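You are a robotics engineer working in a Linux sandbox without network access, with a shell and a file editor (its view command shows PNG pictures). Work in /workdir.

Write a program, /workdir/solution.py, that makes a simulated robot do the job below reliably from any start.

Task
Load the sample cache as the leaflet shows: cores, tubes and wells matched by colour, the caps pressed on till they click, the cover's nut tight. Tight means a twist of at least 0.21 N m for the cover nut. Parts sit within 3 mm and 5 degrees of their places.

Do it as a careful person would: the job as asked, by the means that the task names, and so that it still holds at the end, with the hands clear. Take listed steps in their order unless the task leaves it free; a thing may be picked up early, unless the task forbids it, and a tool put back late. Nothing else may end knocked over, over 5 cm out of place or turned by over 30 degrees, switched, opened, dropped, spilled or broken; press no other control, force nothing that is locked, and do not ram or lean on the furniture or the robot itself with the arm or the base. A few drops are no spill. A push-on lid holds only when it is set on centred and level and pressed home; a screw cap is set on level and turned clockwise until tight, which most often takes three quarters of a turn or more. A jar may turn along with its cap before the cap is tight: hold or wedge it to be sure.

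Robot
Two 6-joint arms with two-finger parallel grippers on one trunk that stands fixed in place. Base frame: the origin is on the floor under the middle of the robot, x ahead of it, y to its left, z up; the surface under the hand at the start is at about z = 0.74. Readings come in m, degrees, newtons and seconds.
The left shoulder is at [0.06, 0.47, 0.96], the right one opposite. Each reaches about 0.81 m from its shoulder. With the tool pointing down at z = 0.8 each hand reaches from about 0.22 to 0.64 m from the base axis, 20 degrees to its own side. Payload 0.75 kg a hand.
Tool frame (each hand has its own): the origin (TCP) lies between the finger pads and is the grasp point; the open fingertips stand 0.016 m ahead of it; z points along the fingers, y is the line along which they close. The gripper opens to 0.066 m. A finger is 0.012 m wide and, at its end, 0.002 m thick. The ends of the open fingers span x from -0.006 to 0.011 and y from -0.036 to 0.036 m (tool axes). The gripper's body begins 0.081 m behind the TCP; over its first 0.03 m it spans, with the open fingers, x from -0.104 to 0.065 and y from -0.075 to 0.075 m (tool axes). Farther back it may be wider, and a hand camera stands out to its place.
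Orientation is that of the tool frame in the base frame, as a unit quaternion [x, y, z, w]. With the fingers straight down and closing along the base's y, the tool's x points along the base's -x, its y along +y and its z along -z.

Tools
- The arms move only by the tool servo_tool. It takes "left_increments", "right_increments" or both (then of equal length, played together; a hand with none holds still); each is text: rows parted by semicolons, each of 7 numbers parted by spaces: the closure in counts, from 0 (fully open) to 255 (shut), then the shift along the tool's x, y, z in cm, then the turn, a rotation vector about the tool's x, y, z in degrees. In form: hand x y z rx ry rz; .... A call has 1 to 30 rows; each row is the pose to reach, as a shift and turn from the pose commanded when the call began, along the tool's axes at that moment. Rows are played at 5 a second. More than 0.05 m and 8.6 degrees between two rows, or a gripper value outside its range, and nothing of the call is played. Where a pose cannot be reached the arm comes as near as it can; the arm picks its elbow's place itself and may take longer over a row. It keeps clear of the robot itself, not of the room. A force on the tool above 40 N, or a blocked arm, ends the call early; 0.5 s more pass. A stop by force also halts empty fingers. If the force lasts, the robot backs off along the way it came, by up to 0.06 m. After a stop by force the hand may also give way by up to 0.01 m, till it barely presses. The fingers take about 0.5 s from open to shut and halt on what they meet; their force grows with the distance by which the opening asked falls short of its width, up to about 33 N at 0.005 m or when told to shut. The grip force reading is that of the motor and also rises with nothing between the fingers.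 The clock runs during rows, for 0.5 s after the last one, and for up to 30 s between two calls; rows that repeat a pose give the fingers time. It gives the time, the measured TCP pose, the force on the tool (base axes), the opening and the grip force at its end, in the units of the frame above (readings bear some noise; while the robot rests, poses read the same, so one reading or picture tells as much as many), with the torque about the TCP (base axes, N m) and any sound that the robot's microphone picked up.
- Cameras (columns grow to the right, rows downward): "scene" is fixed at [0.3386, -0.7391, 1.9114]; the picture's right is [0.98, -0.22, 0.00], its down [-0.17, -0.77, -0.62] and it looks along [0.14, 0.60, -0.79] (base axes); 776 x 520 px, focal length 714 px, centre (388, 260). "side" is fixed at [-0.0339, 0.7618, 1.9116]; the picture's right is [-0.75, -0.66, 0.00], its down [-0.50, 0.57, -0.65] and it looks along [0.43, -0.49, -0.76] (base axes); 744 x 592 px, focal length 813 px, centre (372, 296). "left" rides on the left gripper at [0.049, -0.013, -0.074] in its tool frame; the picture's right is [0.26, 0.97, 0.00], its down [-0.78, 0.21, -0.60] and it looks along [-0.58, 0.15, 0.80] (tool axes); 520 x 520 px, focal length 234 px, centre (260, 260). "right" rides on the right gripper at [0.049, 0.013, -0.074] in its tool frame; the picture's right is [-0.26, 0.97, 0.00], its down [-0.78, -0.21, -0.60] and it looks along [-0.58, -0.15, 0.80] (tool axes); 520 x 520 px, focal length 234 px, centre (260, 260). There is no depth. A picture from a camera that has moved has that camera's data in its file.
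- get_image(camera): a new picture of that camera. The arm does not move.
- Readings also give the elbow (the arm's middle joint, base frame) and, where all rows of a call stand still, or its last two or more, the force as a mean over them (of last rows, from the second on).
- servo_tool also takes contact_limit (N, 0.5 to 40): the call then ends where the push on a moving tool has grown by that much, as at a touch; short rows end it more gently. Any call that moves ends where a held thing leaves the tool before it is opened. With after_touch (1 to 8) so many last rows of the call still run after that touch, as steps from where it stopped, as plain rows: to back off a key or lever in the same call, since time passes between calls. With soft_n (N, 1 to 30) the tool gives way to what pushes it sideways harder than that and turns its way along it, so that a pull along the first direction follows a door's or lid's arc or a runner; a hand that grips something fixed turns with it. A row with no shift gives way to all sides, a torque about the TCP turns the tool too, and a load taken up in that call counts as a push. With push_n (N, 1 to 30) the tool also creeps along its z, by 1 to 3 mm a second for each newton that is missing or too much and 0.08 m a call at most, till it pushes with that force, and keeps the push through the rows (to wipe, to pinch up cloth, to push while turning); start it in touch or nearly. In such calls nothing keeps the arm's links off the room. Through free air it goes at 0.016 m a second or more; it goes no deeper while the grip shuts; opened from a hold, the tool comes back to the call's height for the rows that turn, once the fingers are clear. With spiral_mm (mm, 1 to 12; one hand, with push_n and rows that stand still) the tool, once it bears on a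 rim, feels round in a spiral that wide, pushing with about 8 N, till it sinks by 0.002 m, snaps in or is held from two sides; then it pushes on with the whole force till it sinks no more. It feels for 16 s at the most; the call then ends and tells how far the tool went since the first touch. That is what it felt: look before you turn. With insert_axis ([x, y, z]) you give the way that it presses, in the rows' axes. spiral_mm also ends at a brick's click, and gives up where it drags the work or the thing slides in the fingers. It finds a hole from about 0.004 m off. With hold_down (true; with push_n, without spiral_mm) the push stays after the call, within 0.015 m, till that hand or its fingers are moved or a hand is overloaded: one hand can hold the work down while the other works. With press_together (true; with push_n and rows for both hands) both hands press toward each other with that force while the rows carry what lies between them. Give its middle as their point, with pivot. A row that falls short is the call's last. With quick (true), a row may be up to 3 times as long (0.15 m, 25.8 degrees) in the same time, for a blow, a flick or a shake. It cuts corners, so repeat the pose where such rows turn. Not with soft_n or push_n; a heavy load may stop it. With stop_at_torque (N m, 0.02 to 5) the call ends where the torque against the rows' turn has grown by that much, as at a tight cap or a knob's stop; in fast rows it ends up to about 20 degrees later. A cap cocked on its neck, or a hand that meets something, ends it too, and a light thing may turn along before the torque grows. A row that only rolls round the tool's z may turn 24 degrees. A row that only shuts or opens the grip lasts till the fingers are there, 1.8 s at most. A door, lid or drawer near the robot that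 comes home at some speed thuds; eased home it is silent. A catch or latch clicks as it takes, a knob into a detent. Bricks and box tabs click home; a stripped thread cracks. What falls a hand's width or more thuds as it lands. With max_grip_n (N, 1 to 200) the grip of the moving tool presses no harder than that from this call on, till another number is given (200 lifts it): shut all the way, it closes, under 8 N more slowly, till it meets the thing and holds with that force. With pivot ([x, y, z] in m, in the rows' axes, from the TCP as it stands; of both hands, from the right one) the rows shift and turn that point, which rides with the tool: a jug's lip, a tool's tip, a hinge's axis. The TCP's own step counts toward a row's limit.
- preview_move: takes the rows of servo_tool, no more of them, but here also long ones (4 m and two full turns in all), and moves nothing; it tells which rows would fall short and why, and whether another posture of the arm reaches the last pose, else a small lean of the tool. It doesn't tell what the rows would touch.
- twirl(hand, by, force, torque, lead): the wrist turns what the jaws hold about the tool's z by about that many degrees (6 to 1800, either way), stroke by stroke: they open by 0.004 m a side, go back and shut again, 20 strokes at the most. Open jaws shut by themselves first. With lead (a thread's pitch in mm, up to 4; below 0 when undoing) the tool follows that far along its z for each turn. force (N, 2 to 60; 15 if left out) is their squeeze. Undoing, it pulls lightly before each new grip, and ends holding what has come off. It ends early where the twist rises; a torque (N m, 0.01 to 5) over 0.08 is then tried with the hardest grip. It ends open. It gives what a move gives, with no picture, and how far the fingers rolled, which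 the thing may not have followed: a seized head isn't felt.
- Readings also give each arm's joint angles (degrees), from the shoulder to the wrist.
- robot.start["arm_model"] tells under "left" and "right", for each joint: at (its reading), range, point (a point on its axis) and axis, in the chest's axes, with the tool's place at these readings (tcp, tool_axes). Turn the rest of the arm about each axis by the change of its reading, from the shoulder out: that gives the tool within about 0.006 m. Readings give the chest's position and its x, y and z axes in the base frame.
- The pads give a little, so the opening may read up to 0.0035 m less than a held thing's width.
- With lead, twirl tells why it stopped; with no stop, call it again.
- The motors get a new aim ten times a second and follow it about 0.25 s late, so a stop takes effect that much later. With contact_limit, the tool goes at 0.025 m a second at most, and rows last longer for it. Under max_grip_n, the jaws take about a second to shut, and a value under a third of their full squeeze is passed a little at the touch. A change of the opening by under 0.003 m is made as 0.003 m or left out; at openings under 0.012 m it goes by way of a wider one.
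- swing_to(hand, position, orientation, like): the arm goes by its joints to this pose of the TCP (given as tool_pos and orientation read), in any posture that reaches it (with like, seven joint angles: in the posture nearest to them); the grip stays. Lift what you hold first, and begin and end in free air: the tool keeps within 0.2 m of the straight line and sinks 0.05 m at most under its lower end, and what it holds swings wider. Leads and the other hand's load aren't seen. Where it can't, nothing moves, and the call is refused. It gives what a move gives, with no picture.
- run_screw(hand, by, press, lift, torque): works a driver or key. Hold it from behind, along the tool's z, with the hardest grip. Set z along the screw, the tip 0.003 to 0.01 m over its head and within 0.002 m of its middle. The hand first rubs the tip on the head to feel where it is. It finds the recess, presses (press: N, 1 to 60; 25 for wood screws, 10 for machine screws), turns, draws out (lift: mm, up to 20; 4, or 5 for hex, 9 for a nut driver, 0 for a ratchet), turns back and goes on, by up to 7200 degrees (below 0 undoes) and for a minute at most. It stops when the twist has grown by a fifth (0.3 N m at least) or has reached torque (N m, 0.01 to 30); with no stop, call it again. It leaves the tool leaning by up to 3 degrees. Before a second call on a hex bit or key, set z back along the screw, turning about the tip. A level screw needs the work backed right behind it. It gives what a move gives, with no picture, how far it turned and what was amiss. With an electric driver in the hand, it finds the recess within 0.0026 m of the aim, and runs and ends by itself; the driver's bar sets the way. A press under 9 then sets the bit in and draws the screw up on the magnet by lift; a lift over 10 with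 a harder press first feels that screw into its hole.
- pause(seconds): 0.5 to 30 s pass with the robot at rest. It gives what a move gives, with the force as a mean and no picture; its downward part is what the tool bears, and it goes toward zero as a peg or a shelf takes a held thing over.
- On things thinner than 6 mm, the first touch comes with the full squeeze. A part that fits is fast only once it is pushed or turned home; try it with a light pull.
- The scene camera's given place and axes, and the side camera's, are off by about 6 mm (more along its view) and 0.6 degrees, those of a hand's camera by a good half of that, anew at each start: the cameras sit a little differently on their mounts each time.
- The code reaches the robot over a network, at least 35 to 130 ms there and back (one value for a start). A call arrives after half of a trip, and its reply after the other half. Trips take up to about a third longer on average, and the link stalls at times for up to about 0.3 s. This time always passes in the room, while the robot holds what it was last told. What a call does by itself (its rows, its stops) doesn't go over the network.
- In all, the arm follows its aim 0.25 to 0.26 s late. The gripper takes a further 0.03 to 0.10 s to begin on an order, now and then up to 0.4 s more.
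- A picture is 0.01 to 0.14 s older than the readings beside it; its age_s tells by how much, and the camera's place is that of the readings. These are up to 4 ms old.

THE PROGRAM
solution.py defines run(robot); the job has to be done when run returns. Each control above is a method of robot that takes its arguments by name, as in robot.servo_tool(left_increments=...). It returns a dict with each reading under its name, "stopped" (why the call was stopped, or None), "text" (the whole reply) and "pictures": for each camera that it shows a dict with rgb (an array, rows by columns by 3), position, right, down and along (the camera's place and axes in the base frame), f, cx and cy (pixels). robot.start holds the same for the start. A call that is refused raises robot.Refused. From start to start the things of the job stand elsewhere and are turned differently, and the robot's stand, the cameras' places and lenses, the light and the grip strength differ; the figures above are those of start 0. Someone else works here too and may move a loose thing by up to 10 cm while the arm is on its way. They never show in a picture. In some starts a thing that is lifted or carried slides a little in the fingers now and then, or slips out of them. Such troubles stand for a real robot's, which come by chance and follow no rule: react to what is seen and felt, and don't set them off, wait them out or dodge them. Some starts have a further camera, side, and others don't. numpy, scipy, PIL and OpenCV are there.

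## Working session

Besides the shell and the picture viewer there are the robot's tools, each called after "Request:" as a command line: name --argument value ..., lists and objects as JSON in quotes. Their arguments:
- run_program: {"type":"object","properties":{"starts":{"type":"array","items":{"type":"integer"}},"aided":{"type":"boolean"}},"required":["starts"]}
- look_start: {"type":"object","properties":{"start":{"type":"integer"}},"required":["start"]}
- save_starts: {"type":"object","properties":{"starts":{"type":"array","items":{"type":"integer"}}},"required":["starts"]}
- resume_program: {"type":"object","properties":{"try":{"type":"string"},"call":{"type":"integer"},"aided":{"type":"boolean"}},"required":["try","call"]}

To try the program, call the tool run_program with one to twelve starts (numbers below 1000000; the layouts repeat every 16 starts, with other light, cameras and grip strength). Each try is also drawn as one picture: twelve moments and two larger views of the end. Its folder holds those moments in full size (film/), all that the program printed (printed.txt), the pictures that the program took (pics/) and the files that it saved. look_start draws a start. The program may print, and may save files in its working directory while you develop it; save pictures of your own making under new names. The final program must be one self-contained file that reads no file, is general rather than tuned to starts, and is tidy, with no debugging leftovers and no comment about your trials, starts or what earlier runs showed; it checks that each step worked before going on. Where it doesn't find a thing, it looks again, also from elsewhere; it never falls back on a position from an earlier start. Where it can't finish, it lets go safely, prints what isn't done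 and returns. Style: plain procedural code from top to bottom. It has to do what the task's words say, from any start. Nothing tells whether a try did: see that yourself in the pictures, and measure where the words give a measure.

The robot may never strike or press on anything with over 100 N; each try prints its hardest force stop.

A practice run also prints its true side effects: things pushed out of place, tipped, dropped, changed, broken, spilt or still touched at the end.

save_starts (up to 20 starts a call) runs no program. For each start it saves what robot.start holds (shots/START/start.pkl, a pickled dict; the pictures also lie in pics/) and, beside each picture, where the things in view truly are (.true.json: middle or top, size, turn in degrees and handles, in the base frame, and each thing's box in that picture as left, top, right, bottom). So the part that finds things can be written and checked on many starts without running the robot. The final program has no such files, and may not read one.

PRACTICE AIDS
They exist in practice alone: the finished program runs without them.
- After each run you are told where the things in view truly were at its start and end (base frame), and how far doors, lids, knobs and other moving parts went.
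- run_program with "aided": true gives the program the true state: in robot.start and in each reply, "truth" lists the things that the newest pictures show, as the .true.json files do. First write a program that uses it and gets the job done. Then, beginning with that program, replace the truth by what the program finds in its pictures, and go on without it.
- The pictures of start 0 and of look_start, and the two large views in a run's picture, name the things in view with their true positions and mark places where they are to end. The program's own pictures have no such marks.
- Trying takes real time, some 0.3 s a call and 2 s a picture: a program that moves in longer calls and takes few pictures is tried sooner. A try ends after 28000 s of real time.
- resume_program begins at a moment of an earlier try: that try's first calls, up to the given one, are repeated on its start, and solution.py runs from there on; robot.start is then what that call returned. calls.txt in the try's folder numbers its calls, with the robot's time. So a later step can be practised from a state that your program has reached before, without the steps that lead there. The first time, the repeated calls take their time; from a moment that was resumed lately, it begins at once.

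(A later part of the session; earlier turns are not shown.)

```bash
cd /workdir; ls; cat build.sh; wc -l src/* dev/*.py; cat src/a.py
```

```text
__pycache__
build.sh
dev
pics
runs
shots
solution.py
src
start0
v
#!/bin/bash
# usage: build.sh main.py  (development build)
cd /workdir; cat src/[a-y].py dev/dbg.py dev/$1 > solution.py; python3 -m py_compile solution.py && wc -l solution.py
   231 src/a.py
   139 src/b.py
   174 src/c.py
    81 src/d.py
   185 src/e.py
   141 src/g.py
    15 dev/an1.py
    26 dev/an2.py
    28 dev/an3.py
    27 dev/an4.py
    26 dev/an5.py
    25 dev/an6.py
    19 dev/an7.py
    43 dev/dbg.py
    55 dev/fit0.py
    32 dev/kin.py
    11 dev/lg.py
    36 dev/lib.py
    55 dev/m1.py
    63 dev/m2.py
    87 dev/m3.py
    49 dev/mot0.py
    20 dev/plot.py
    18 dev/t1.py
     8 dev/t10.py
    27 dev/t11.py
    18 dev/t12.py
    10 dev/t13.py
    13 dev/t14.py
    22 dev/t15.py
    15 dev/t16.py
    23 dev/t2.py
    19 dev/t3.py
     6 dev/t4.py
    22 dev/t5.py
    49 dev/t6.py
     9 dev/t7.py
    15 dev/t8.py
    10 dev/t9.py
    10 dev/truthparts.py
    12 dev/util.py
  1874 total
import cv2
import numpy as np
from scipy import ndimage
from scipy.spatial import cKDTree
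from scipy.spatial.transform import Rotation

DEG = np.pi / 180
MM = 0.001
UP = np.array([0.0, 0.0, 1.0])
HANDS = ("left", "right")
OTHER = {"left": "right", "right": "left"}

# ---------------------------------------------------------------- the arms

SHOULDER = {"left": np.array([0.06, 0.47, 0.96]), "right": np.array([0.06, -0.47, 0.96])}
JOINT_SIGN = {"left": np.array([-1, 1, 1, -1, 1, -1]), "right": np.ones(6)}
JOINT_LOW = np.array([-170, -95, 22, -165, -100, -165]) * DEG
JOINT_HIGH = np.array([170, 66, 165, 165, 120, 165]) * DEG
STIFFNESS = np.array([80, 260, 280, 170, 170, 170])
FULL_OPENING = 0.066

# An arm's errors: six joint offsets, the shift and turn of its camera, and the shift and turn of its stand.
ERROR_SPREAD = np.r_[np.array([1, 0.4, 0.4, 3, 2, 2.5]) * DEG, [3.5 * MM] * 3, [0.35 * DEG] * 3,
                     np.array([5, 4, 2]) * MM, np.array([0.3, 0.3, 0.01]) * DEG]

arm = {hand: {"closure": 0, "error": np.zeros(18)} for hand in HANDS}
link = {}


def turn(vector):
    return cv2.Rodrigues(np.asarray(vector, float))[0]


def turn_vector(matrix):
    return Rotation.from_matrix(matrix).as_rotvec()


def about_y(angle):
    c, s = np.cos(angle), np.sin(angle)
    return np.array([[c, 0, s], [0, 1, 0], [-s, 0, c]])


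def about_z(angle):
    c, s = np.cos(angle), np.sin(angle)
    return np.array([[c, -s, 0], [s, c, 0], [0, 0, 1]])


def unit(vector):
    return vector / np.linalg.norm(vector, axis=-1, keepdims=True)


def wrap(angle):
    return (angle + np.pi) % (2 * np.pi) - np.pi


def tool_axes(heading, lean):
    """Fingers down, leaning towards the heading; with a positive lean the camera hangs below."""
    return about_z(heading) @ about_y(np.pi - lean)


def heading_to(hand, point):
    return np.arctan2(point[1] - SHOULDER[hand][1], point[0] - SHOULDER[hand][0])


def chain(hand, q):
    """The tool's place and axes, and each joint's axis with a point on it."""
    waist = about_z(q[0])
    upper = waist @ about_y(q[1])
    fore = upper @ about_y(q[2])
    rolled = fore @ about_z(q[3])
    tool = rolled @ about_y(q[4]) @ about_z(q[5])
    shoulder = SHOULDER[hand]
    elbow = shoulder + upper @ [0.06, 0, 0.3]
    wrist = elbow + 0.3 * fore[:, 2]
    axes = np.array([UP, upper[:, 1], fore[:, 1], fore[:, 2], rolled[:, 1], tool[:, 2]])
    return wrist + 0.2 * tool[:, 2], tool, axes, np.array([shoulder, shoulder, elbow, wrist, wrist, wrist])


def inverse(hand, p, axes, near):
    """Joint angles for a tool pose, with the forearm rolled as little from `near` as it can be."""
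    wrist = p - 0.2 * axes[:, 2] - SHOULDER[hand]
    upper, crook = np.hypot(0.06, 0.3), np.arctan2(0.06, 0.3)
    cosine = (wrist @ wrist - upper ** 2 - 0.09) / (0.6 * upper)
    if abs(cosine) > 1:
        return None
    bend = np.arccos(cosine)
    waist = np.arctan2(wrist[1], wrist[0])
    lift = np.arctan2(np.hypot(*wrist[:2]), wrist[2]) - np.arctan2(0.3 * np.sin(bend), upper + 0.3 * np.cos(bend))
    m = (about_z(waist) @ about_y(lift + bend)).T @ axes
    roll, pitch, spin = np.arctan2(m[1, 2], m[0, 2]), np.arccos(np.clip(m[2, 2], -1, 1)), np.arctan2(m[2, 1], -m[2, 0])
    if abs(wrap(roll - near[3])) > np.pi / 2:
        roll, pitch, spin = wrap(roll + np.pi), -pitch, wrap(spin + np.pi)
    return np.array([waist, lift - crook, bend + crook, roll, pitch, spin])


def pose(hand, q=None):
    """Where the tool truly is at these joint readings."""
    error = arm[hand]["error"]
    p, axes = chain(hand, (arm[hand]["q"] if q is None else q) + error[:6])[:2]
    stand = turn(error[15:])
    return SHOULDER[hand] + error[12:15] + stand @ (p - SHOULDER[hand]), stand @ axes


def solve(hand, p, axes, near=np.zeros(6)):
    """The joint readings that truly put the tool at this pose, or None."""
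    error = arm[hand]["error"]
    stand = turn(-error[15:])
    q = inverse(hand, SHOULDER[hand] + stand @ (p - SHOULDER[hand] - error[12:15]), stand @ axes, near)
    if q is None:
        return None
    q = q - error[:6]
    return q if (q > JOINT_LOW).all() and (q < JOINT_HIGH).all() else None


def slack(q):
    """How far each joint sags under the arm's weight, and how far friction holds it back."""
    p, _, axes, points = chain("left", q)
    moment = 0.45 * np.cross(UP, p - points[3])
    elbow = 0.495 * np.sin(q[1] + q[2]) + axes[2] @ moment
    weight = np.array([0, 0.78 * np.sin(q[1] + 0.1974) + elbow, elbow, axes[3] @ moment, axes[4] @ moment, 0])
    sag = weight * [0, 1.17, 0.85, 4, 2, 0]
    friction = np.array([0.13, 0.18, 0.18, 0.17, 0.22, 0.17]) + np.abs(weight) * [0, 0.66, 0.5, 0, 0, 0]
    return sag * DEG, friction * DEG


def note(reply):
    """Take the readings of a reply over."""
    for hand in HANDS:
        angles = np.delete(reply[hand + "_joint angles"], 2) * DEG * JOINT_SIGN[hand]
        axes = Rotation.from_quat(reply[hand + "_orientation"]).as_matrix()
        q = inverse(hand, np.array(reply[hand + "_tool_pos"]), axes, angles)
        exact = q is not None and np.abs(q - angles).max() < 0.5 * DEG
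        arm[hand].update(q=q if exact else angles, opening=reply[hand + "_grip_width"])
        if "aim" not in arm[hand]:
            arm[hand]["aim"] = arm[hand]["q"] - slack(arm[hand]["q"])[0]
    return reply


def play(hand, commands, step=0.03, **options):
    """Send joint commands as tool rows, with rows put in where two lie far apart."""
    state = arm[hand]
    path = [state["aim"]]
    for q in commands:
        start = path[-1]
        (p0, axes0), (p1, axes1) = chain(hand, start)[:2], chain(hand, q)[:2]
        size = max(np.linalg.norm(p1 - p0) / step, np.linalg.norm(turn_vector(axes0.T @ axes1)) / (6 * DEG),
                   np.abs(q - start).max() / (5 * DEG), np.abs(q - start).sum() / (14 * DEG))
        count = int(size) + 1
        path += [start + (q - start) * (i + 1) / count for i in range(count)]
    heard = ""
    for first in range(1, len(path), 30):
        p0, axes0 = chain(hand, state["aim"])[:2]
        rows = []
        for q in path[first:first + 30]:
            p, axes = chain(hand, q)[:2]
            numbers = np.r_[(p - p0) @ axes0 * 100, turn_vector(axes0.T @ axes) / DEG]
            rows.append("%d " % state["closure"] + " ".join("%.4f" % n for n in numbers))
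        reply = note(link["robot"].servo_tool(**{hand + "_increments": ";".join(rows)}, **options))
        heard += reply["text"]
        state["aim"] = q
        if reply["stopped"]:
            state["aim"] = state["q"] - slack(state["q"])[0]
            break
    return dict(reply, text=heard)


def follow(hand, path, **options):
    """Take the joints along a path, leading each by its sag and its friction."""
    commands, last, way = [], arm[hand]["q"], np.zeros(6)
    for q in path:
        moves = np.abs(q - last) > 0.02 * DEG
        way, last = np.where(moves, np.sign(q - last), way), np.where(moves, q, last)
        sag, friction = slack(q)
        commands.append(q - sag + friction * way)
    return play(hand, commands + commands[-1:], **options)


def swing(hand, goal, rest=True):
    """Go to the joint readings `goal`, all joints evenly; this also makes the commanded pose known anew."""
    sag, friction = slack(goal)
    change = goal - arm[hand]["q"]
    q = goal - sag + friction * np.sign(change) * (np.abs(change) > 0.1 * DEG)
    p, axes = chain(hand, q)[:2]
    reply = note(link["robot"].swing_to(hand=hand, position=p.tolist(), orientation=Rotation.from_matrix(axes).as_quat().tolist(),
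                                        like=np.insert(q * JOINT_SIGN[hand] / DEG, 2, 0).tolist()))
    arm[hand]["aim"] = arm[hand]["q"] - sag if reply["stopped"] else q
    if rest:
        note(link["robot"].pause(seconds=0.5))
    return not reply["stopped"]


def line(hand, p, axes, step=0.015, **options):
    """Go straight to a tool pose, as far as the arm reaches."""
    path = [arm[hand]["q"]]
    p0, axes0 = pose(hand)
    spin = turn_vector(axes0.T @ axes)
    count = int(max(np.linalg.norm(p - p0) / step, np.linalg.norm(spin) / (4 * DEG))) + 1
    for share in np.arange(1, count + 1) / count:
        q = solve(hand, p0 + (p - p0) * share, axes0 @ turn(spin * share), path[-1])
        if q is not None and np.abs(q - path[-1]).max() < 45 * DEG:
            path.append(q)
    return follow(hand, path[1:] or path, **options)


def press(hand, q, point, force, way=None):
    """The command that takes the joints to q, the given way, while the hand pushes with this force at this point."""
    _, _, axes, points = chain(hand, q)
    give = np.cross(axes, point - points) @ force / STIFFNESS
    sag, friction = slack(q)
    return q - sag + give + np.clip(give if way is None else way, -friction, friction)


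def relax(hand):
    """Stay where the hand is, without pushing."""
    q = arm[hand]["q"]
    return play(hand, [q - slack(q)[0]] * 2, step=0.008)


def set_fingers(hand, opening, **options):
    arm[hand]["closure"] = int(np.clip(255 * (1 - opening / FULL_OPENING), 0, 255))
    return play(hand, [arm[hand]["aim"]] * 2, **options)


def roll(hand, angle, step, **options):
    """Turn the hand about its own axis, clockwise as seen from the wrist."""
    state = arm[hand]
    angles = np.linspace(0, angle / DEG, int(abs(angle) / step) + 2)[1:]
    rows = ";".join("%d 0 0 0 0 0 %.2f" % (state["closure"], a) for a in angles)
    reply = note(link["robot"].servo_tool(**{hand + "_increments": rows}, **options))
    state["aim"] = state["q"] - slack(state["q"])[0] if reply["stopped"] else state["aim"] + [0, 0, 0, 0, 0, angle]
    return reply
```

```bash
cd /workdir; cat src/b.py src/c.py
```

```text
# ---------------------------------------------------------------- the things and the room between them

TABLE_Z = 0.740
COLOURS = ("red", "green", "black")

# A shape is a list of parallel cylinders: x, y, radius, bottom, top. SHAPES are what is seen, BODIES what is touched.
WELLS = {colour: 35 * MM * about_z(i * 120 * DEG)[:, 0] for i, colour in enumerate(COLOURS)}
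SHAPES = {kind: np.array(rows) * MM for kind, rows in {
    "base": [[0, 0, 54, 32, 32], [0, 0, 4, 32, 105]] + [[*well[:2] / MM, 16.4, 32.55, 32.55] for well in WELLS.values()],
    "tube": [[0, 0, 9.6, 0, 59.3], [0, 0, 9.4, 59.3, 70.4], [0, 0, 7.2, 70.4, 70.4]],
    "core": [[0, 0, 5.8, 0, 58]],
    "cap": [[0, 0, 12, 0, 23.8]],
    "spacer": [[0, 0, 7.9, 0, 61.3], [0, 0, 4.2, 61.3, 61.3]],
    "cover": [[0, 0, 50, 4, 4], [0, 0, 12.5, 4, 16.3], [0, 0, 4.2, 16.3, 16.3]],
    "nut": [[0, 0, 16.5, 16, 16], [0, 0, 6.5, 16, 16], [0, 0, 4.2, 16, 16]]}.items()}
BODIES = {kind: np.array(rows) * MM for kind, rows in {
    "base": [[0, 0, 54, 0, 32], [0, 0, 4, 32, 125]], "tube": [[0, 0, 9.6, 0, 70.4]], "core": [[0, 0, 5.8, 0, 58]],
    "cap": [[0, 0, 12, 0, 23.8]], "spacer": [[0, 0, 7.9, 0, 61.3]], "cover": [[0, 0, 50, 0, 4], [0, 0, 12.5, 4, 16.3]],
    "nut": [[0, 0, 16.5, 0, 16]]}.items()}
LENGTH = {kind: body[-1, 4] for kind, body in BODIES.items()}
WIDTH = {kind: 2 * body[-1, 2] for kind, body in BODIES.items()}
BASE_HEIGHT = BODIES["base"][0, 4]

# The hand in mm. A finger's cross-sections: z, the span in x and the span outwards from the opening. Then its boxes.
FINGER_SECTIONS = ((17, -2.5, 7.5, 0, 2), (-34, -21.5, 19, 3.2, 25), (-46, -27, 28, 4, 29), (-72, -20, 20, 5, 29))
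HAND_BOXES = (((-24, 24), (-77, 77), (-102, -71)), ((30, 65), (-36, 36), (-100, -67)),
              ((-116, -20), (-28, 28), (-138, -91)), ((-42, 30), (-40, 40), (-215, -100)))

MAP_LOW, MAP_HIGH, MAP_CELL = np.array([0.1, -0.65]), np.array([0.85, 0.65]), 2.5 * MM

# A part has a kind and a pose; the pose is in the room, in a hand or on the base, as its "frame" says.
parts = []
base_places = []
room = {}


def base_pose():
    x, y, yaw = base_places[-1]
    return np.array([x, y, TABLE_Z]), about_z(yaw)


def part_pose(part):
    if part["frame"] == "room":
        return part["p"], part["axes"]
    p, axes = base_pose() if part["frame"] == "base" else pose(part["frame"])
    return p + axes @ part["p"], axes @ part["axes"]


def put(part, frame, p, axes):
    """Note a part's pose in the room as one that rides with this frame."""
    origin, frame_axes = part_pose({"frame": frame, "p": np.zeros(3), "axes": np.eye(3)})
    part.update(frame=frame, p=(p - origin) @ frame_axes, axes=frame_axes.T @ axes)


def load_of(hand):
    return next((part for part in parts if part["frame"] == hand), None)


def axes_along(direction):
    """Axes with z along this direction and y level."""
    return about_z(np.arctan2(direction[1], direction[0])) @ about_y(np.arccos(np.clip(direction[2], -1, 1)))


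def bodies(skip=None):
    """The body and pose of the base and of every part."""
    found = [(BODIES[part["kind"]], *part_pose(part)) for part in parts if part is not skip]
    return found + [(BODIES["base"], *base_pose())] if base_places else found


def floor_at(points):
    if "floor" not in room:
        return np.full(points.shape[:-1], TABLE_Z)
    cells = np.clip(np.rint((points[..., :2] - MAP_LOW) / MAP_CELL).astype(int), 0, np.array(room["floor"].shape) - 1)
    return room["floor"][cells[..., 0], cells[..., 1]]


def hand_pieces(opening):
    """The hand as convex pieces of eight corners each, in the tool's frame; the first six are the fingers."""
    pieces = []
    for side in (-1, 1):
        sections = [[(x, side * (opening / 2 / MM + y), z) for x in (x0, x1) for y in (y0, y1)] for z, x0, x1, y0, y1 in FINGER_SECTIONS]
        pieces += [near + far for near, far in zip(sections, sections[1:])]
    pieces += [[(x, y, z) for z in zs for x in xs for y in ys] for xs, ys, zs in HAND_BOXES]
    return np.array(pieces) * MM


def hand_points(opening):
    """Points all over the hand's surface, close together on the fingers."""
    points = []
    for i, piece in enumerate(hand_pieces(opening)):
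        corners = piece.reshape(2, 2, 2, 3)
        spacing = np.array([4, 9, 9] if i < 6 else [14, 14, 14]) * MM
        counts = (np.linalg.norm(piece[[4, 2, 1]] - piece[0], axis=1) / spacing).astype(int) + 2
        shares = np.stack(np.meshgrid(*[np.linspace(0, 1, n) for n in counts], indexing="ij"), -1).reshape(-1, 3)
        shares = shares[(shares % 1 == 0).any(1)]
        a, b, c = (np.c_[1 - share, share] for share in shares.T)
        points.append(np.einsum("na,nb,nc,abcd->nd", a, b, c, corners))
    return np.vstack(points)


def body_points(body):
    angles = np.arange(12) * 30 * DEG
    return np.array([(radius * np.cos(a), radius * np.sin(a), z) for _, _, radius, bottom, top in body
                     for z in np.linspace(bottom, top, 4) for a in angles])


def distance_to(points, body, p, axes):
    """How far each point lies outside of a body; below zero inside."""
    local = (points - p) @ axes
    off_axis = np.hypot(local[..., 0], local[..., 1])
    nearest = np.inf
    for _, _, radius, bottom, top in body:
        out, over = off_axis - radius, np.maximum(bottom - local[..., 2], local[..., 2] - top)
        nearest = np.minimum(nearest, np.where((out > 0) & (over > 0), np.hypot(out, over), np.maximum(out, over)))
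    return nearest


def surroundings(hand, skip=None):
    """What a hand has to keep clear of: the things, and the other hand."""
    p, axes = pose(OTHER[hand])
    return bodies(skip), cKDTree(p + hand_points(arm[OTHER[hand]]["opening"]) @ axes.T)


def clearance(points, around):
    """The least room round these points; room over the floor counts threefold, as it is better known."""
    solids, other = around
    least = 3 * (points[:, 2] - floor_at(points)).min()
    low = points[points[:, 2] < TABLE_Z + 0.25]
    if len(low):
        corner, far_corner = low.min(0), low.max(0)
        for body, p, axes in solids:
            middle = p + axes[:, 2] * body[-1, 4] / 2
            if np.linalg.norm(middle - np.clip(middle, corner, far_corner)) < np.hypot(body[0, 2], body[-1, 4] / 2) + 0.02:
                least = min(least, distance_to(low, body, p, axes).min())
    if other is not None:
        least = min(least, other.query(points[::3], distance_upper_bound=0.06)[0].min() - 0.025)
    return least

# ---------------------------------------------------------------- pictures

CAMERA_PLACE = {"left": np.array([0.0485, -0.0129, -0.0737]), "right": np.array([0.0485, 0.0129, -0.0737])}
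CAMERA_AXES = {"left": turn(np.array([-31.16, -23.99, 72.43]) * DEG), "right": turn(np.array([-25.65, -33.38, 100.80]) * DEG)}

def aim_view(view):
    """Give a view its camera's place and axes, as well as they are known by now."""
    hand = view["hand"]
    p, axes = pose(hand, view["q"])
    error = arm[hand]["error"]
    view.update(eye=p + axes @ (CAMERA_PLACE[hand] + error[6:9]), axes=axes @ turn(error[9:12]) @ CAMERA_AXES[hand])
    return view


def make_view(hand, picture):
    """A picture with its camera's pose, and with a mask of what neither hand hides."""
    view = aim_view({"hand": hand, "q": arm[hand]["q"], "rgb": picture["rgb"], "f": picture["f"],
                     "centre": np.array([picture["cx"], picture["cy"]]) - 0.5})
    covered = np.zeros(picture["rgb"].shape[:2], np.uint8)
    for owner in HANDS:
        p, axes = pose(owner)
        for piece in hand_pieces(arm[owner]["opening"])[:6 if owner == hand else None]:
            corners = p + piece @ axes.T
            if ((corners - view["eye"]) @ view["axes"][:, 2]).max() > 0.02:
                cv2.fillConvexPoly(covered, cv2.convexHull(project(view, corners).astype(np.int32)), 1)
    covered[int(0.87 * len(covered)):] = 1
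    margin = 5 if sum(s["hand"] == hand for s in sightings) > 5 else 25
    view["free"] = 1 - cv2.dilate(covered, np.ones((margin, margin)))
    return view


def look(hand):
    return make_view(hand, link["robot"].get_image(camera=hand)["pictures"][hand])


def project(view, points):
    local = (points - view["eye"]) @ view["axes"]
    return local[..., :2] / np.maximum(local[..., 2:], 0.005) * view["f"] + view["centre"]


def sample(image, pixels):
    """The image at these pixels, zero outside of it."""
    flat = pixels.reshape(-1, 2).astype(np.float32)
    padded = np.zeros((len(flat) // 1024 + 1, 1024, 2), np.float32)
    padded.reshape(-1, 2)[:len(flat)] = flat
    values = cv2.remap(image, padded, None, cv2.INTER_LINEAR).reshape((-1,) + image.shape[2:])
    return values[:len(flat)].reshape(pixels.shape[:-1] + image.shape[2:]).astype(np.float32)


def hidden(points, eye, shape, grow):
    """Which points the cylinders of a shape hide from the eye; all in the shape's own frame."""
    ray = eye - points
    flat = (ray[:, :2] ** 2).sum(1) + 1e-12
    rise = np.where(np.abs(ray[:, 2]) < 1e-9, 1e-9, ray[:, 2])
    covered = np.zeros(len(points), bool)
    for x, y, radius, bottom, top in shape:
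        offset = points[:, :2] - [x, y]
        middle = -(offset * ray[:, :2]).sum(1) / flat
        square = middle ** 2 - ((offset ** 2).sum(1) - (radius + grow) ** 2) / flat
        half = np.sqrt(np.maximum(square, 0))
        low, high = np.sort([(bottom - grow - points[:, 2]) / rise, (top + grow - points[:, 2]) / rise], 0)
        if top + grow > bottom - grow:
            covered |= np.maximum(np.maximum(middle - half, low), 0) < np.minimum(np.minimum(middle + half, high), 1)
    return covered


def outline(shape, eye, spacing):
    """Points and tangents of the rims and flanks that show to the eye, in the shape's own frame."""
    points, tangents = [], []
    for x, y, radius, bottom, top in shape:
        angles = np.linspace(0, 2 * np.pi, int(np.clip(2 * np.pi * radius / spacing, 16, 100)), endpoint=False)
        out = np.c_[np.cos(angles), np.sin(angles), 0 * angles]
        foot = np.array([x, y, 0])
        facing = out @ (eye - foot) > radius
        rims = [(top, facing | (eye[2] > top)), (bottom, facing | (eye[2] < bottom))]
        for z, shown in rims if top > bottom else [(top, np.ones(len(out), bool))]:
            points.append(foot + radius * out[shown] + z * UP)
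            tangents.append(np.cross(UP, out[shown]))
        distance = np.linalg.norm((eye - foot)[:2])
        count = int(min((top - bottom) / spacing, 30))
        if count and distance > radius:
            heights = bottom + (top - bottom) * (np.arange(count) + 0.5) / count
            for side in (-1, 1):
                angle = np.arctan2(eye[1] - y, eye[0] - x) + side * np.arccos(radius / distance)
                points.append(foot + radius * about_z(angle)[:, 0] + heights[:, None] * UP)
                tangents.append(np.tile(UP, (count, 1)))
    points, tangents = np.vstack(points), np.vstack(tangents)
    shown = ~hidden(points, eye, shape, -0.1 * MM)
    return points[shown], tangents[shown]


def match_edges(view, shape, p, axes, reach, blocks):
    """For each outline point: how its pixel moves with the pose, and how far off the nearest strong edge lies."""
    spacing = 2.5 * np.linalg.norm(view["eye"] - p) / view["f"]
    points, tangents = outline(shape, (view["eye"] - p) @ axes, spacing)
    points, tangents = p + points @ axes.T, tangents @ axes.T
    pixels = project(view, points)
    shown = (sample(view["free"], pixels) > 0.99) & (np.abs(pixels - view["centre"]).max(1) < view["centre"].min() - reach - 3)
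    shown &= points[:, 2] > floor_at(points) - 3 * MM
    for body, place, body_axes in blocks:
        shown &= ~hidden((points - place) @ body_axes, (view["eye"] - place) @ body_axes, body, 1 * MM)
    points, tangents, pixels = points[shown], tangents[shown], pixels[shown]
    normal = unit((project(view, points + 1e-4 * tangents) - pixels)[:, ::-1] * [1, -1] + 1e-12)
    steps = np.arange(-reach - 2, reach + 2.1, 0.25)
    profile = sample(view["rgb"], pixels[:, None] + normal[:, None] * steps[:, None])
    change = np.linalg.norm(profile[:, 6:] - profile[:, :-6], axis=2)
    steps = steps[3:-3]
    best = (np.sqrt(change) * np.exp(-0.5 * (steps / reach) ** 2)).argmax(1)
    near = np.abs(steps - steps[best][:, None]) < 1.3
    peak = (change * near).max(1, initial=0)
    crest = np.maximum(change - 0.7 * peak[:, None], 0) * near
    offset = (crest * steps).sum(1) / (crest.sum(1) + 1e-9)
    strength = np.clip((peak - 6) / 14, 0, 1)
    local = (points - view["eye"]) @ view["axes"]
    slope = np.c_[normal, -(normal * local[:, :2]).sum(1) / local[:, 2]] * view["f"] / local[:, 2:] @ view["axes"].T
    return np.c_[slope, np.cross(points - p, slope)], offset, strength


def fit_edges(views, shape, p, axes, spread, reaches=(6, 4, 3, 2, 1.5), blocks=()):
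    """Move a shape till its outline lies on the edges; `spread` is the doubt about its place and turn."""
    spread = np.diag(spread) if np.ndim(spread) == 1 else spread
    prior = np.linalg.inv(spread @ spread.T)
    moved = np.zeros(6)
    for reach in reaches:
        matches = [match_edges(view, shape, p, axes, reach, blocks) for view in views]
        slope, offset, strength = (np.concatenate(part) for part in zip(*matches))
        step = np.zeros(6)
        for scale in np.array([1, 0.5, 0.25, 0.25]) * reach:
            weight = strength / (1 + ((offset - slope @ step) / scale) ** 2) ** 2 / (0.5 * reach) ** 2
            information = slope.T @ (slope * weight[:, None])
            step = np.linalg.solve(information + prior, slope.T @ (weight * offset) - prior @ moved)
        p, axes, moved = p + step[:3], turn(step[3:]) @ axes, moved + step
    good = strength * (np.abs(offset - slope @ step) < 0.9)
    return {"p": p, "axes": axes, "information": information, "count": len(good), "support": good.sum() / max(len(good), 1)}


def plan_grid(low, high, cell):
    x, y = (np.arange(a, b, cell) for a, b in zip(low, high))
    return np.stack(np.meshgrid(x, y, indexing="ij"), -1)


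def ring_kernel(inner, outer, cell):
    size = int(outer / cell) + 1
    radius = np.hypot(*np.mgrid[-size:size + 1, -size:size + 1]) * cell
    kernel = ((radius >= inner) & (radius <= outer)).astype(np.float32)
    return kernel / kernel.sum()


def spot_base(view):
    """The likeliest rough poses of the base in one view, by its pale top and the colours of its three rings."""
    cell = 2 * MM
    grid = plan_grid((0.2, -0.45), (0.76, 0.45), cell)
    pixels = project(view, np.dstack([grid, np.full(grid.shape[:2], TABLE_Z + BASE_HEIGHT)]))
    free = sample(view["free"], pixels)
    r, g, b = np.moveaxis(np.log(sample(view["rgb"], pixels) + 12), -1, 0)
    light = (r + g + b) / 3
    marks = {"red": (r - np.maximum(g, b) - 0.3) / 0.4, "green": (g - np.maximum(r, b) - 0.25) / 0.25,
             "black": (np.log(105) - np.maximum(g, r)) / 0.3}
    pale = np.clip((0.3 - np.abs(r - b)) / 0.1, 0, 1) * np.clip((0.19 - np.abs(g - (r + b) / 2)) / 0.08, 0, 1) * (light > np.log(85))

    def mean_over(image, inner, outer):
        kernel = ring_kernel(inner, outer, cell)
        return cv2.filter2D(np.clip(image, 0, 1).astype(np.float32) * free + 0.35 * (1 - free), -1, kernel)

    rings = {colour: mean_over(mark, 11.5 * MM, 15.5 * MM) - 0.5 * mean_over(mark, 18.5 * MM, 22 * MM) for colour, mark in marks.items()}
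    disc = mean_over(pale, 0, 52 * MM) - mean_over(pale, 58 * MM, 68 * MM)
    yaws = np.arange(0, 360, 5) * DEG
    scores = np.array([2 * disc + sum(np.roll(ring, -np.rint(about_z(yaw) @ WELLS[colour] / cell)[:2].astype(int), (0, 1))
                                      for colour, ring in rings.items()) for yaw in yaws])
    best = scores.max(0) * (free > 0.5)
    peaks = np.argwhere(best == ndimage.maximum_filter(best, 9))
    peaks = sorted(map(tuple, peaks), key=lambda peak: -best[peak])[:3]
    return [(np.r_[grid[peak], TABLE_Z], about_z(yaws[scores[(slice(None), *peak)].argmax()])) for peak in peaks]
```

```bash
cd /workdir; cat src/d.py src/e.py
```

```text
# ---------------------------------------------------------------- calibration by the base

SIGHT_SPREAD = np.r_[[0.25 * MM] * 3, [0.1 * DEG] * 3]
sightings = []


def sighting_error(sighting):
    """How far a sighting puts the base from its place, and how that changes with the errors and the place."""
    view = aim_view(sighting)
    p, axes = view["eye"] + view["axes"] @ sighting["p"], view["axes"] @ sighting["turn"]
    x, y, yaw = base_places[sighting["place"]]
    _, tool, joint_axes, points = chain(view["hand"], view["q"] + arm[view["hand"]]["error"][:6])
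    slope = np.zeros((6, 21))
    slope[:, :6] = np.c_[np.cross(joint_axes, p - points), joint_axes].T
    slope[:3, 6:9] = tool
    slope[:, 9:12] = np.c_[np.cross(tool.T, p - view["eye"]), tool.T].T
    slope[:3, 12:15] = np.eye(3)
    slope[:, 15:18] = np.c_[np.cross(np.eye(3), p - points[0]), np.eye(3)].T
    slope[[0, 1, 5], [18, 19, 20]] = -1
    whiten = sighting["whiten"] @ np.kron(np.eye(2), view["axes"].T)
    return whiten @ np.r_[p - [x, y, TABLE_Z], turn_vector(axes @ about_z(-yaw))], whiten @ slope


def calibrate():
    """Fit both arms' errors and the base's places to all sightings."""
    size = 36 + 3 * len(base_places)
    prior = np.r_[np.tile(ERROR_SPREAD ** -2, 2), np.full(size - 36, 1e-3)]
    for _ in range(4):
        known = np.r_[arm["left"]["error"], arm["right"]["error"], np.zeros(size - 36)]
        normal, pull = np.diag(prior), -prior * known
        for sighting in sightings:
            error, slope = sighting_error(sighting)
            first, place = 18 * HANDS.index(sighting["hand"]), 36 + 3 * sighting["place"]
            columns = np.r_[first:first + 18, place:place + 3]
            weight = 1 / np.sqrt(1 + error @ error / 20)
            normal[np.ix_(columns, columns)] += weight * slope.T @ slope
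            pull[columns] -= weight * slope.T @ error
        step = np.linalg.solve(normal, pull)
        for i, hand in enumerate(HANDS):
            arm[hand]["error"] = arm[hand]["error"] + step[18 * i:18 * i + 18]
        base_places[:] = list(np.array(base_places) + step[36:].reshape(-1, 3))
    link["doubt"] = np.linalg.inv(normal)


def add_sighting(view, fit, moved=False):
    """Learn from one fit of the base; one that does not agree with the others means that the base has moved."""
    to_camera = np.kron(np.eye(2), view["axes"].T)
    doubt = to_camera @ np.linalg.inv(fit["information"] + np.eye(6)) @ to_camera.T + np.diag(SIGHT_SPREAD ** 2)
    sighting = {"hand": view["hand"], "q": view["q"], "p": (fit["p"] - view["eye"]) @ view["axes"],
                "turn": view["axes"].T @ fit["axes"], "whiten": np.linalg.cholesky(np.linalg.inv(doubt)).T,
                "place": len(base_places) - 1}
    if base_places and not moved:
        error, slope = sighting_error(sighting)
        first = 18 * HANDS.index(view["hand"])
        columns = np.r_[first:first + 18, -3:0]
        moved = error @ np.linalg.solve(np.eye(6) + slope @ link["doubt"][np.ix_(columns, columns)] @ slope.T, error) > 60
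    if moved or not base_places:
        base_places.append(np.r_[fit["p"][:2], np.arctan2(fit["axes"][1, 0], fit["axes"][0, 0])])
        sighting["place"] += 1
    sightings.append(sighting)
    calibrate()



def fit_base(view, p, axes, reaches):
    blocks = [(BODIES[part["kind"]][-1:], p + axes @ part["p"], axes @ part["axes"]) for part in parts if part["frame"] == "base"]
    blocks += [(BODIES[part["kind"]][-1:], *part_pose(part)) for part in parts if part["frame"] in HANDS]
    fit = fit_edges([view], SHAPES["base"], p, axes, [0.02] * 3 + [0.1] * 3, reaches, blocks)
    return fit if fit["support"] > 0.68 and fit["count"] > 90 and fit["axes"][2, 2] > 0.99 else None


def see_base(view, moved=False, search=True):
    """Look for the base in a view, first where it was; tells whether it is in there."""
    fit = fit_base(view, *base_pose(), (5, 3, 2, 1.5, 1.5)) if base_places else None
    if fit is None and search:
        fits = (fit_base(view, p, axes, (9, 6, 4, 3, 2, 1.5, 1.5)) for p, axes in spot_base(view))
        fit = next((fit for fit in fits if fit), None)
    if fit:
        add_sighting(view, fit, moved)
    return fit is not None


# ---------------------------------------------------------------- getting about

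HOME = np.array([0.30, 0.0, TABLE_Z])
SIDE = {"left": 1, "right": -1}
ROOMY, TIGHT = 6 * MM, 2 * MM


def hand_body(hand, opening=None):
    """Points of the hand and of what it holds, in the tool's frame."""
    points = hand_points(arm[hand]["opening"] if opening is None else opening)
    load = load_of(hand)
    return points if load is None else np.vstack([points, load["p"] + body_points(BODIES[load["kind"]]) @ load["axes"].T])


def placed(hand, q, body):
    p, axes = pose(hand, q)
    return p + body @ axes.T


def raised(hand, q, height):
    """The joints for the same pose so much higher, drawn in a little where the arm is too short."""
    p, axes = pose(hand, q)
    inward = unit((SHOULDER[hand] - p) * [1, 1, 0])
    for pull in (0, 0.1, 0.2, 0.4, 0.7):
        higher = solve(hand, p + height * (UP + pull * inward), axes, q)
        if higher is not None and np.abs(higher - q).max() < 50 * DEG and higher[4] * np.sign(q[4]) > 10 * DEG:
            return higher
    return None


def lifted(hand, q, height):
    """As raised, but by the shoulder alone where the wrist would have to flip."""
    if height <= 0:
        return q
    higher = raised(hand, q, height)
    return q - [0, height / np.linalg.norm((pose(hand, q)[0] - SHOULDER[hand])[:2]), 0, 0, 0, 0] if higher is None else higher


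def rise(hand, height, step=0.015):
    return line(hand, *pose(hand, lifted(hand, arm[hand]["q"], height)), step=step)


def route(hand, goal):
    """Two poses to swing between, over the present one and over the goal; and the room on that way."""
    body, around = hand_body(hand)[::2], surroundings(hand, load_of(hand))
    best = None
    for level in TABLE_Z + np.array([0.075, 0.11, 0.15, 0.19, 0.24]):
        rises = ((q, level - placed(hand, q, body)[:, 2].min()) for q in (arm[hand]["q"], goal))
        a, b = (lifted(hand, q, height) if height > 8 * MM else q for q, height in rises)
        steps = np.linspace(a, b, int(np.abs(b - a).max() / (3 * DEG)) + 2)
        least = min(clearance(placed(hand, q, body), around) for q in steps)
        if best is None or least > best[2] + 3 * MM:
            best = a, b, least
        if least > 15 * MM:
            break
    return best


def travel(hand, goal, rest=True):
    """Go up, across and down to the joint readings `goal`; an empty hand that is in the way makes room first."""
    a, b, least = route(hand, goal)
    if least < 15 * MM and load_of(OTHER[hand]) is None and park(OTHER[hand]):
        a, b, least = route(hand, goal)
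    if a is not arm[hand]["q"] and line(hand, *pose(hand, a), step=0.025)["stopped"]:
        return False
    if not swing(hand, b, rest and b is goal):
        return False
    return b is goal or not line(hand, *pose(hand, goal), step=0.02)["stopped"]


def park(hand):
    """Take a hand out of the way; tells whether it had to move."""
    p = np.array([0.29, 0.36 * SIDE[hand], 1.0])
    if np.linalg.norm(pose(hand)[0] - p) < 0.03:
        return False
    a, b, _ = route(hand, solve(hand, p, tool_axes(heading_to(hand, p), 0)))
    if a is not arm[hand]["q"]:
        line(hand, *pose(hand, a), step=0.025)
    swing(hand, b, False)
    return True


def strain(q):
    """A cost for postures that are stretched, twisted or near a straight wrist, on the scale of room round the hand."""
    degrees = np.abs(q) / DEG
    return (max(42 - degrees[2], 0) * 0.1 + max(40 - degrees[4], 0) * 0.08 + degrees[3] * 0.008 + degrees[5] * 0.003) * MM


def best_pose(hand, choices, body, around, roomy=ROOMY, tight=TIGHT):
    """Of the choices (cost, place, axes), the one with the most room for its cost: its score and its joints."""
    reached = []
    for cost, p, axes in choices:
        if axes[2, 2] < -0.55 and abs(axes[2, 1]) < 0.21:
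            q = solve(hand, p, axes)
            if q is not None and abs(q[4]) > 18 * DEG:
                reached.append((cost + strain(q), q))
    best = -np.inf, None
    for cost, q in sorted(reached, key=lambda entry: entry[0]):
        if roomy - cost <= best[0]:
            break
        least = min(clearance(placed(hand, q, body), around), roomy)
        if least >= tight and least - cost > best[0] and raised(hand, q, 0.025) is not None:
            best = least - cost, q
    return best


def viewpoint(hand, target, heading, distance, height, skip=None):
    """Joints that bring the camera about so far from the target and so high over it, looking along about this heading."""
    choices = []
    for swerve in np.arange(-180, 180, 12) * DEG:
        for farther in (1, 1.25):
            eye = target + farther * (height * UP - distance * about_z(heading + swerve)[:, 0])
            line_of_sight = target + np.outer([-0.015, 0, 0.015], UP)
            covered = sum(hidden((line_of_sight - p) @ axes, (eye - p) @ axes, body, 3 * MM).sum() for body, p, axes in bodies(skip))
            for less in (0, 14 * DEG):
                axes = tool_axes(heading + swerve, np.arctan2(distance, height) - 24 * DEG - less)
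                cost = (abs(swerve) * 5 + less * 4 + (farther - 1) * 8 + covered * 2) * MM
                choices.append((cost, eye - axes @ CAMERA_PLACE[hand], axes))
    return best_pose(hand, choices, hand_body(hand)[::2], surroundings(hand, load_of(hand)), 25 * MM, 15 * MM)[1]


# ---------------------------------------------------------------- choosing grips

# The part's axis crosses the fingers here, near their tips; and so far below the part's top, best first.
GRIP_POINT = np.array([0, 0, 12]) * MM
GRIP_DEPTHS = {"tube": (15, 10), "core": (12,), "cap": (14, 10), "spacer": (15,), "cover": (6,), "nut": (8.5,)}
SPINS = [about_z(angle) for angle in np.arange(0, 360, 10) * DEG]


def tool_choices(grip, targets):
    """The tool poses that bring a part held as `grip` to one of the targets (cost, place, axes), spun at will."""
    choices = []
    for cost, p, part_axes in targets:
        for spin in SPINS:
            axes = part_axes @ spin @ grip["axes"].T
            choices.append((cost, p - axes @ grip["p"], axes))
    return choices


def grips(part, leans):
    """Ways to hold a part, each as its pose in the tool's frame, cheapest first."""
    kind, found = part["kind"], []
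    depths = list(GRIP_DEPTHS[kind])
    if not upright(part) and LENGTH[kind] > 0.03:
        depths += [LENGTH[kind] / MM * share for share in (0.4, 0.55, 0.7, 0.85)]
    for lean in leans:
        for rank, depth in enumerate(depths):
            axes = tool_axes(0, lean * DEG).T
            cost = (0.025 * abs(min(abs(lean), 180 - abs(lean)) - 12) + 0.6 * (lean < 0) + 0.3 * rank) * MM
            found.append({"cost": cost, "axes": axes, "p": GRIP_POINT - axes[:, 2] * (LENGTH[kind] - depth * MM)})
    return sorted(found, key=lambda grip: grip["cost"])


def upright(part):
    return part_pose(part)[1][2, 2] > np.cos(5 * DEG)


def pick_pose(hand, part, grip, around):
    lifts = (0,) if upright(part) else (0, 2 * MM, 4 * MM)
    targets = [(0.4 * lift, part["p"] + lift * UP, axes_along(part["axes"][:, 2])) for lift in lifts]
    return best_pose(hand, tool_choices(grip, targets), hand_points(WIDTH[part["kind"]] + 10 * MM), around)


def drop_pose(hand, kind, grip, targets, around):
    return best_pose(hand, tool_choices(grip, targets), hand_points(WIDTH[kind] + 7 * MM), around)


def plan_move(part, targets, leans, hands=HANDS):
    """The hand, the grip and the joints to pick a part with so that it can be put at one of the targets, or None."""
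    best = {"score": -np.inf}
    for hand in sorted(hands, key=lambda h: np.linalg.norm(part["p"] - SHOULDER[h])):
        if np.linalg.norm((part["p"] - SHOULDER[hand])[:2]) > 0.8:
            continue
        around = bodies(part), None
        for grip in grips(part, leans):
            if ROOMY - grip["cost"] <= best["score"] + 0.5 * MM:
                break
            score, q = pick_pose(hand, part, grip, around)
            if score - grip["cost"] > best["score"]:
                score = min(score, drop_pose(hand, part["kind"], grip, targets, around)[0]) - grip["cost"]
                if score > best["score"]:
                    best = {"score": score, "hand": hand, "grip": grip, "q": q}
    return best if "hand" in best else None
```

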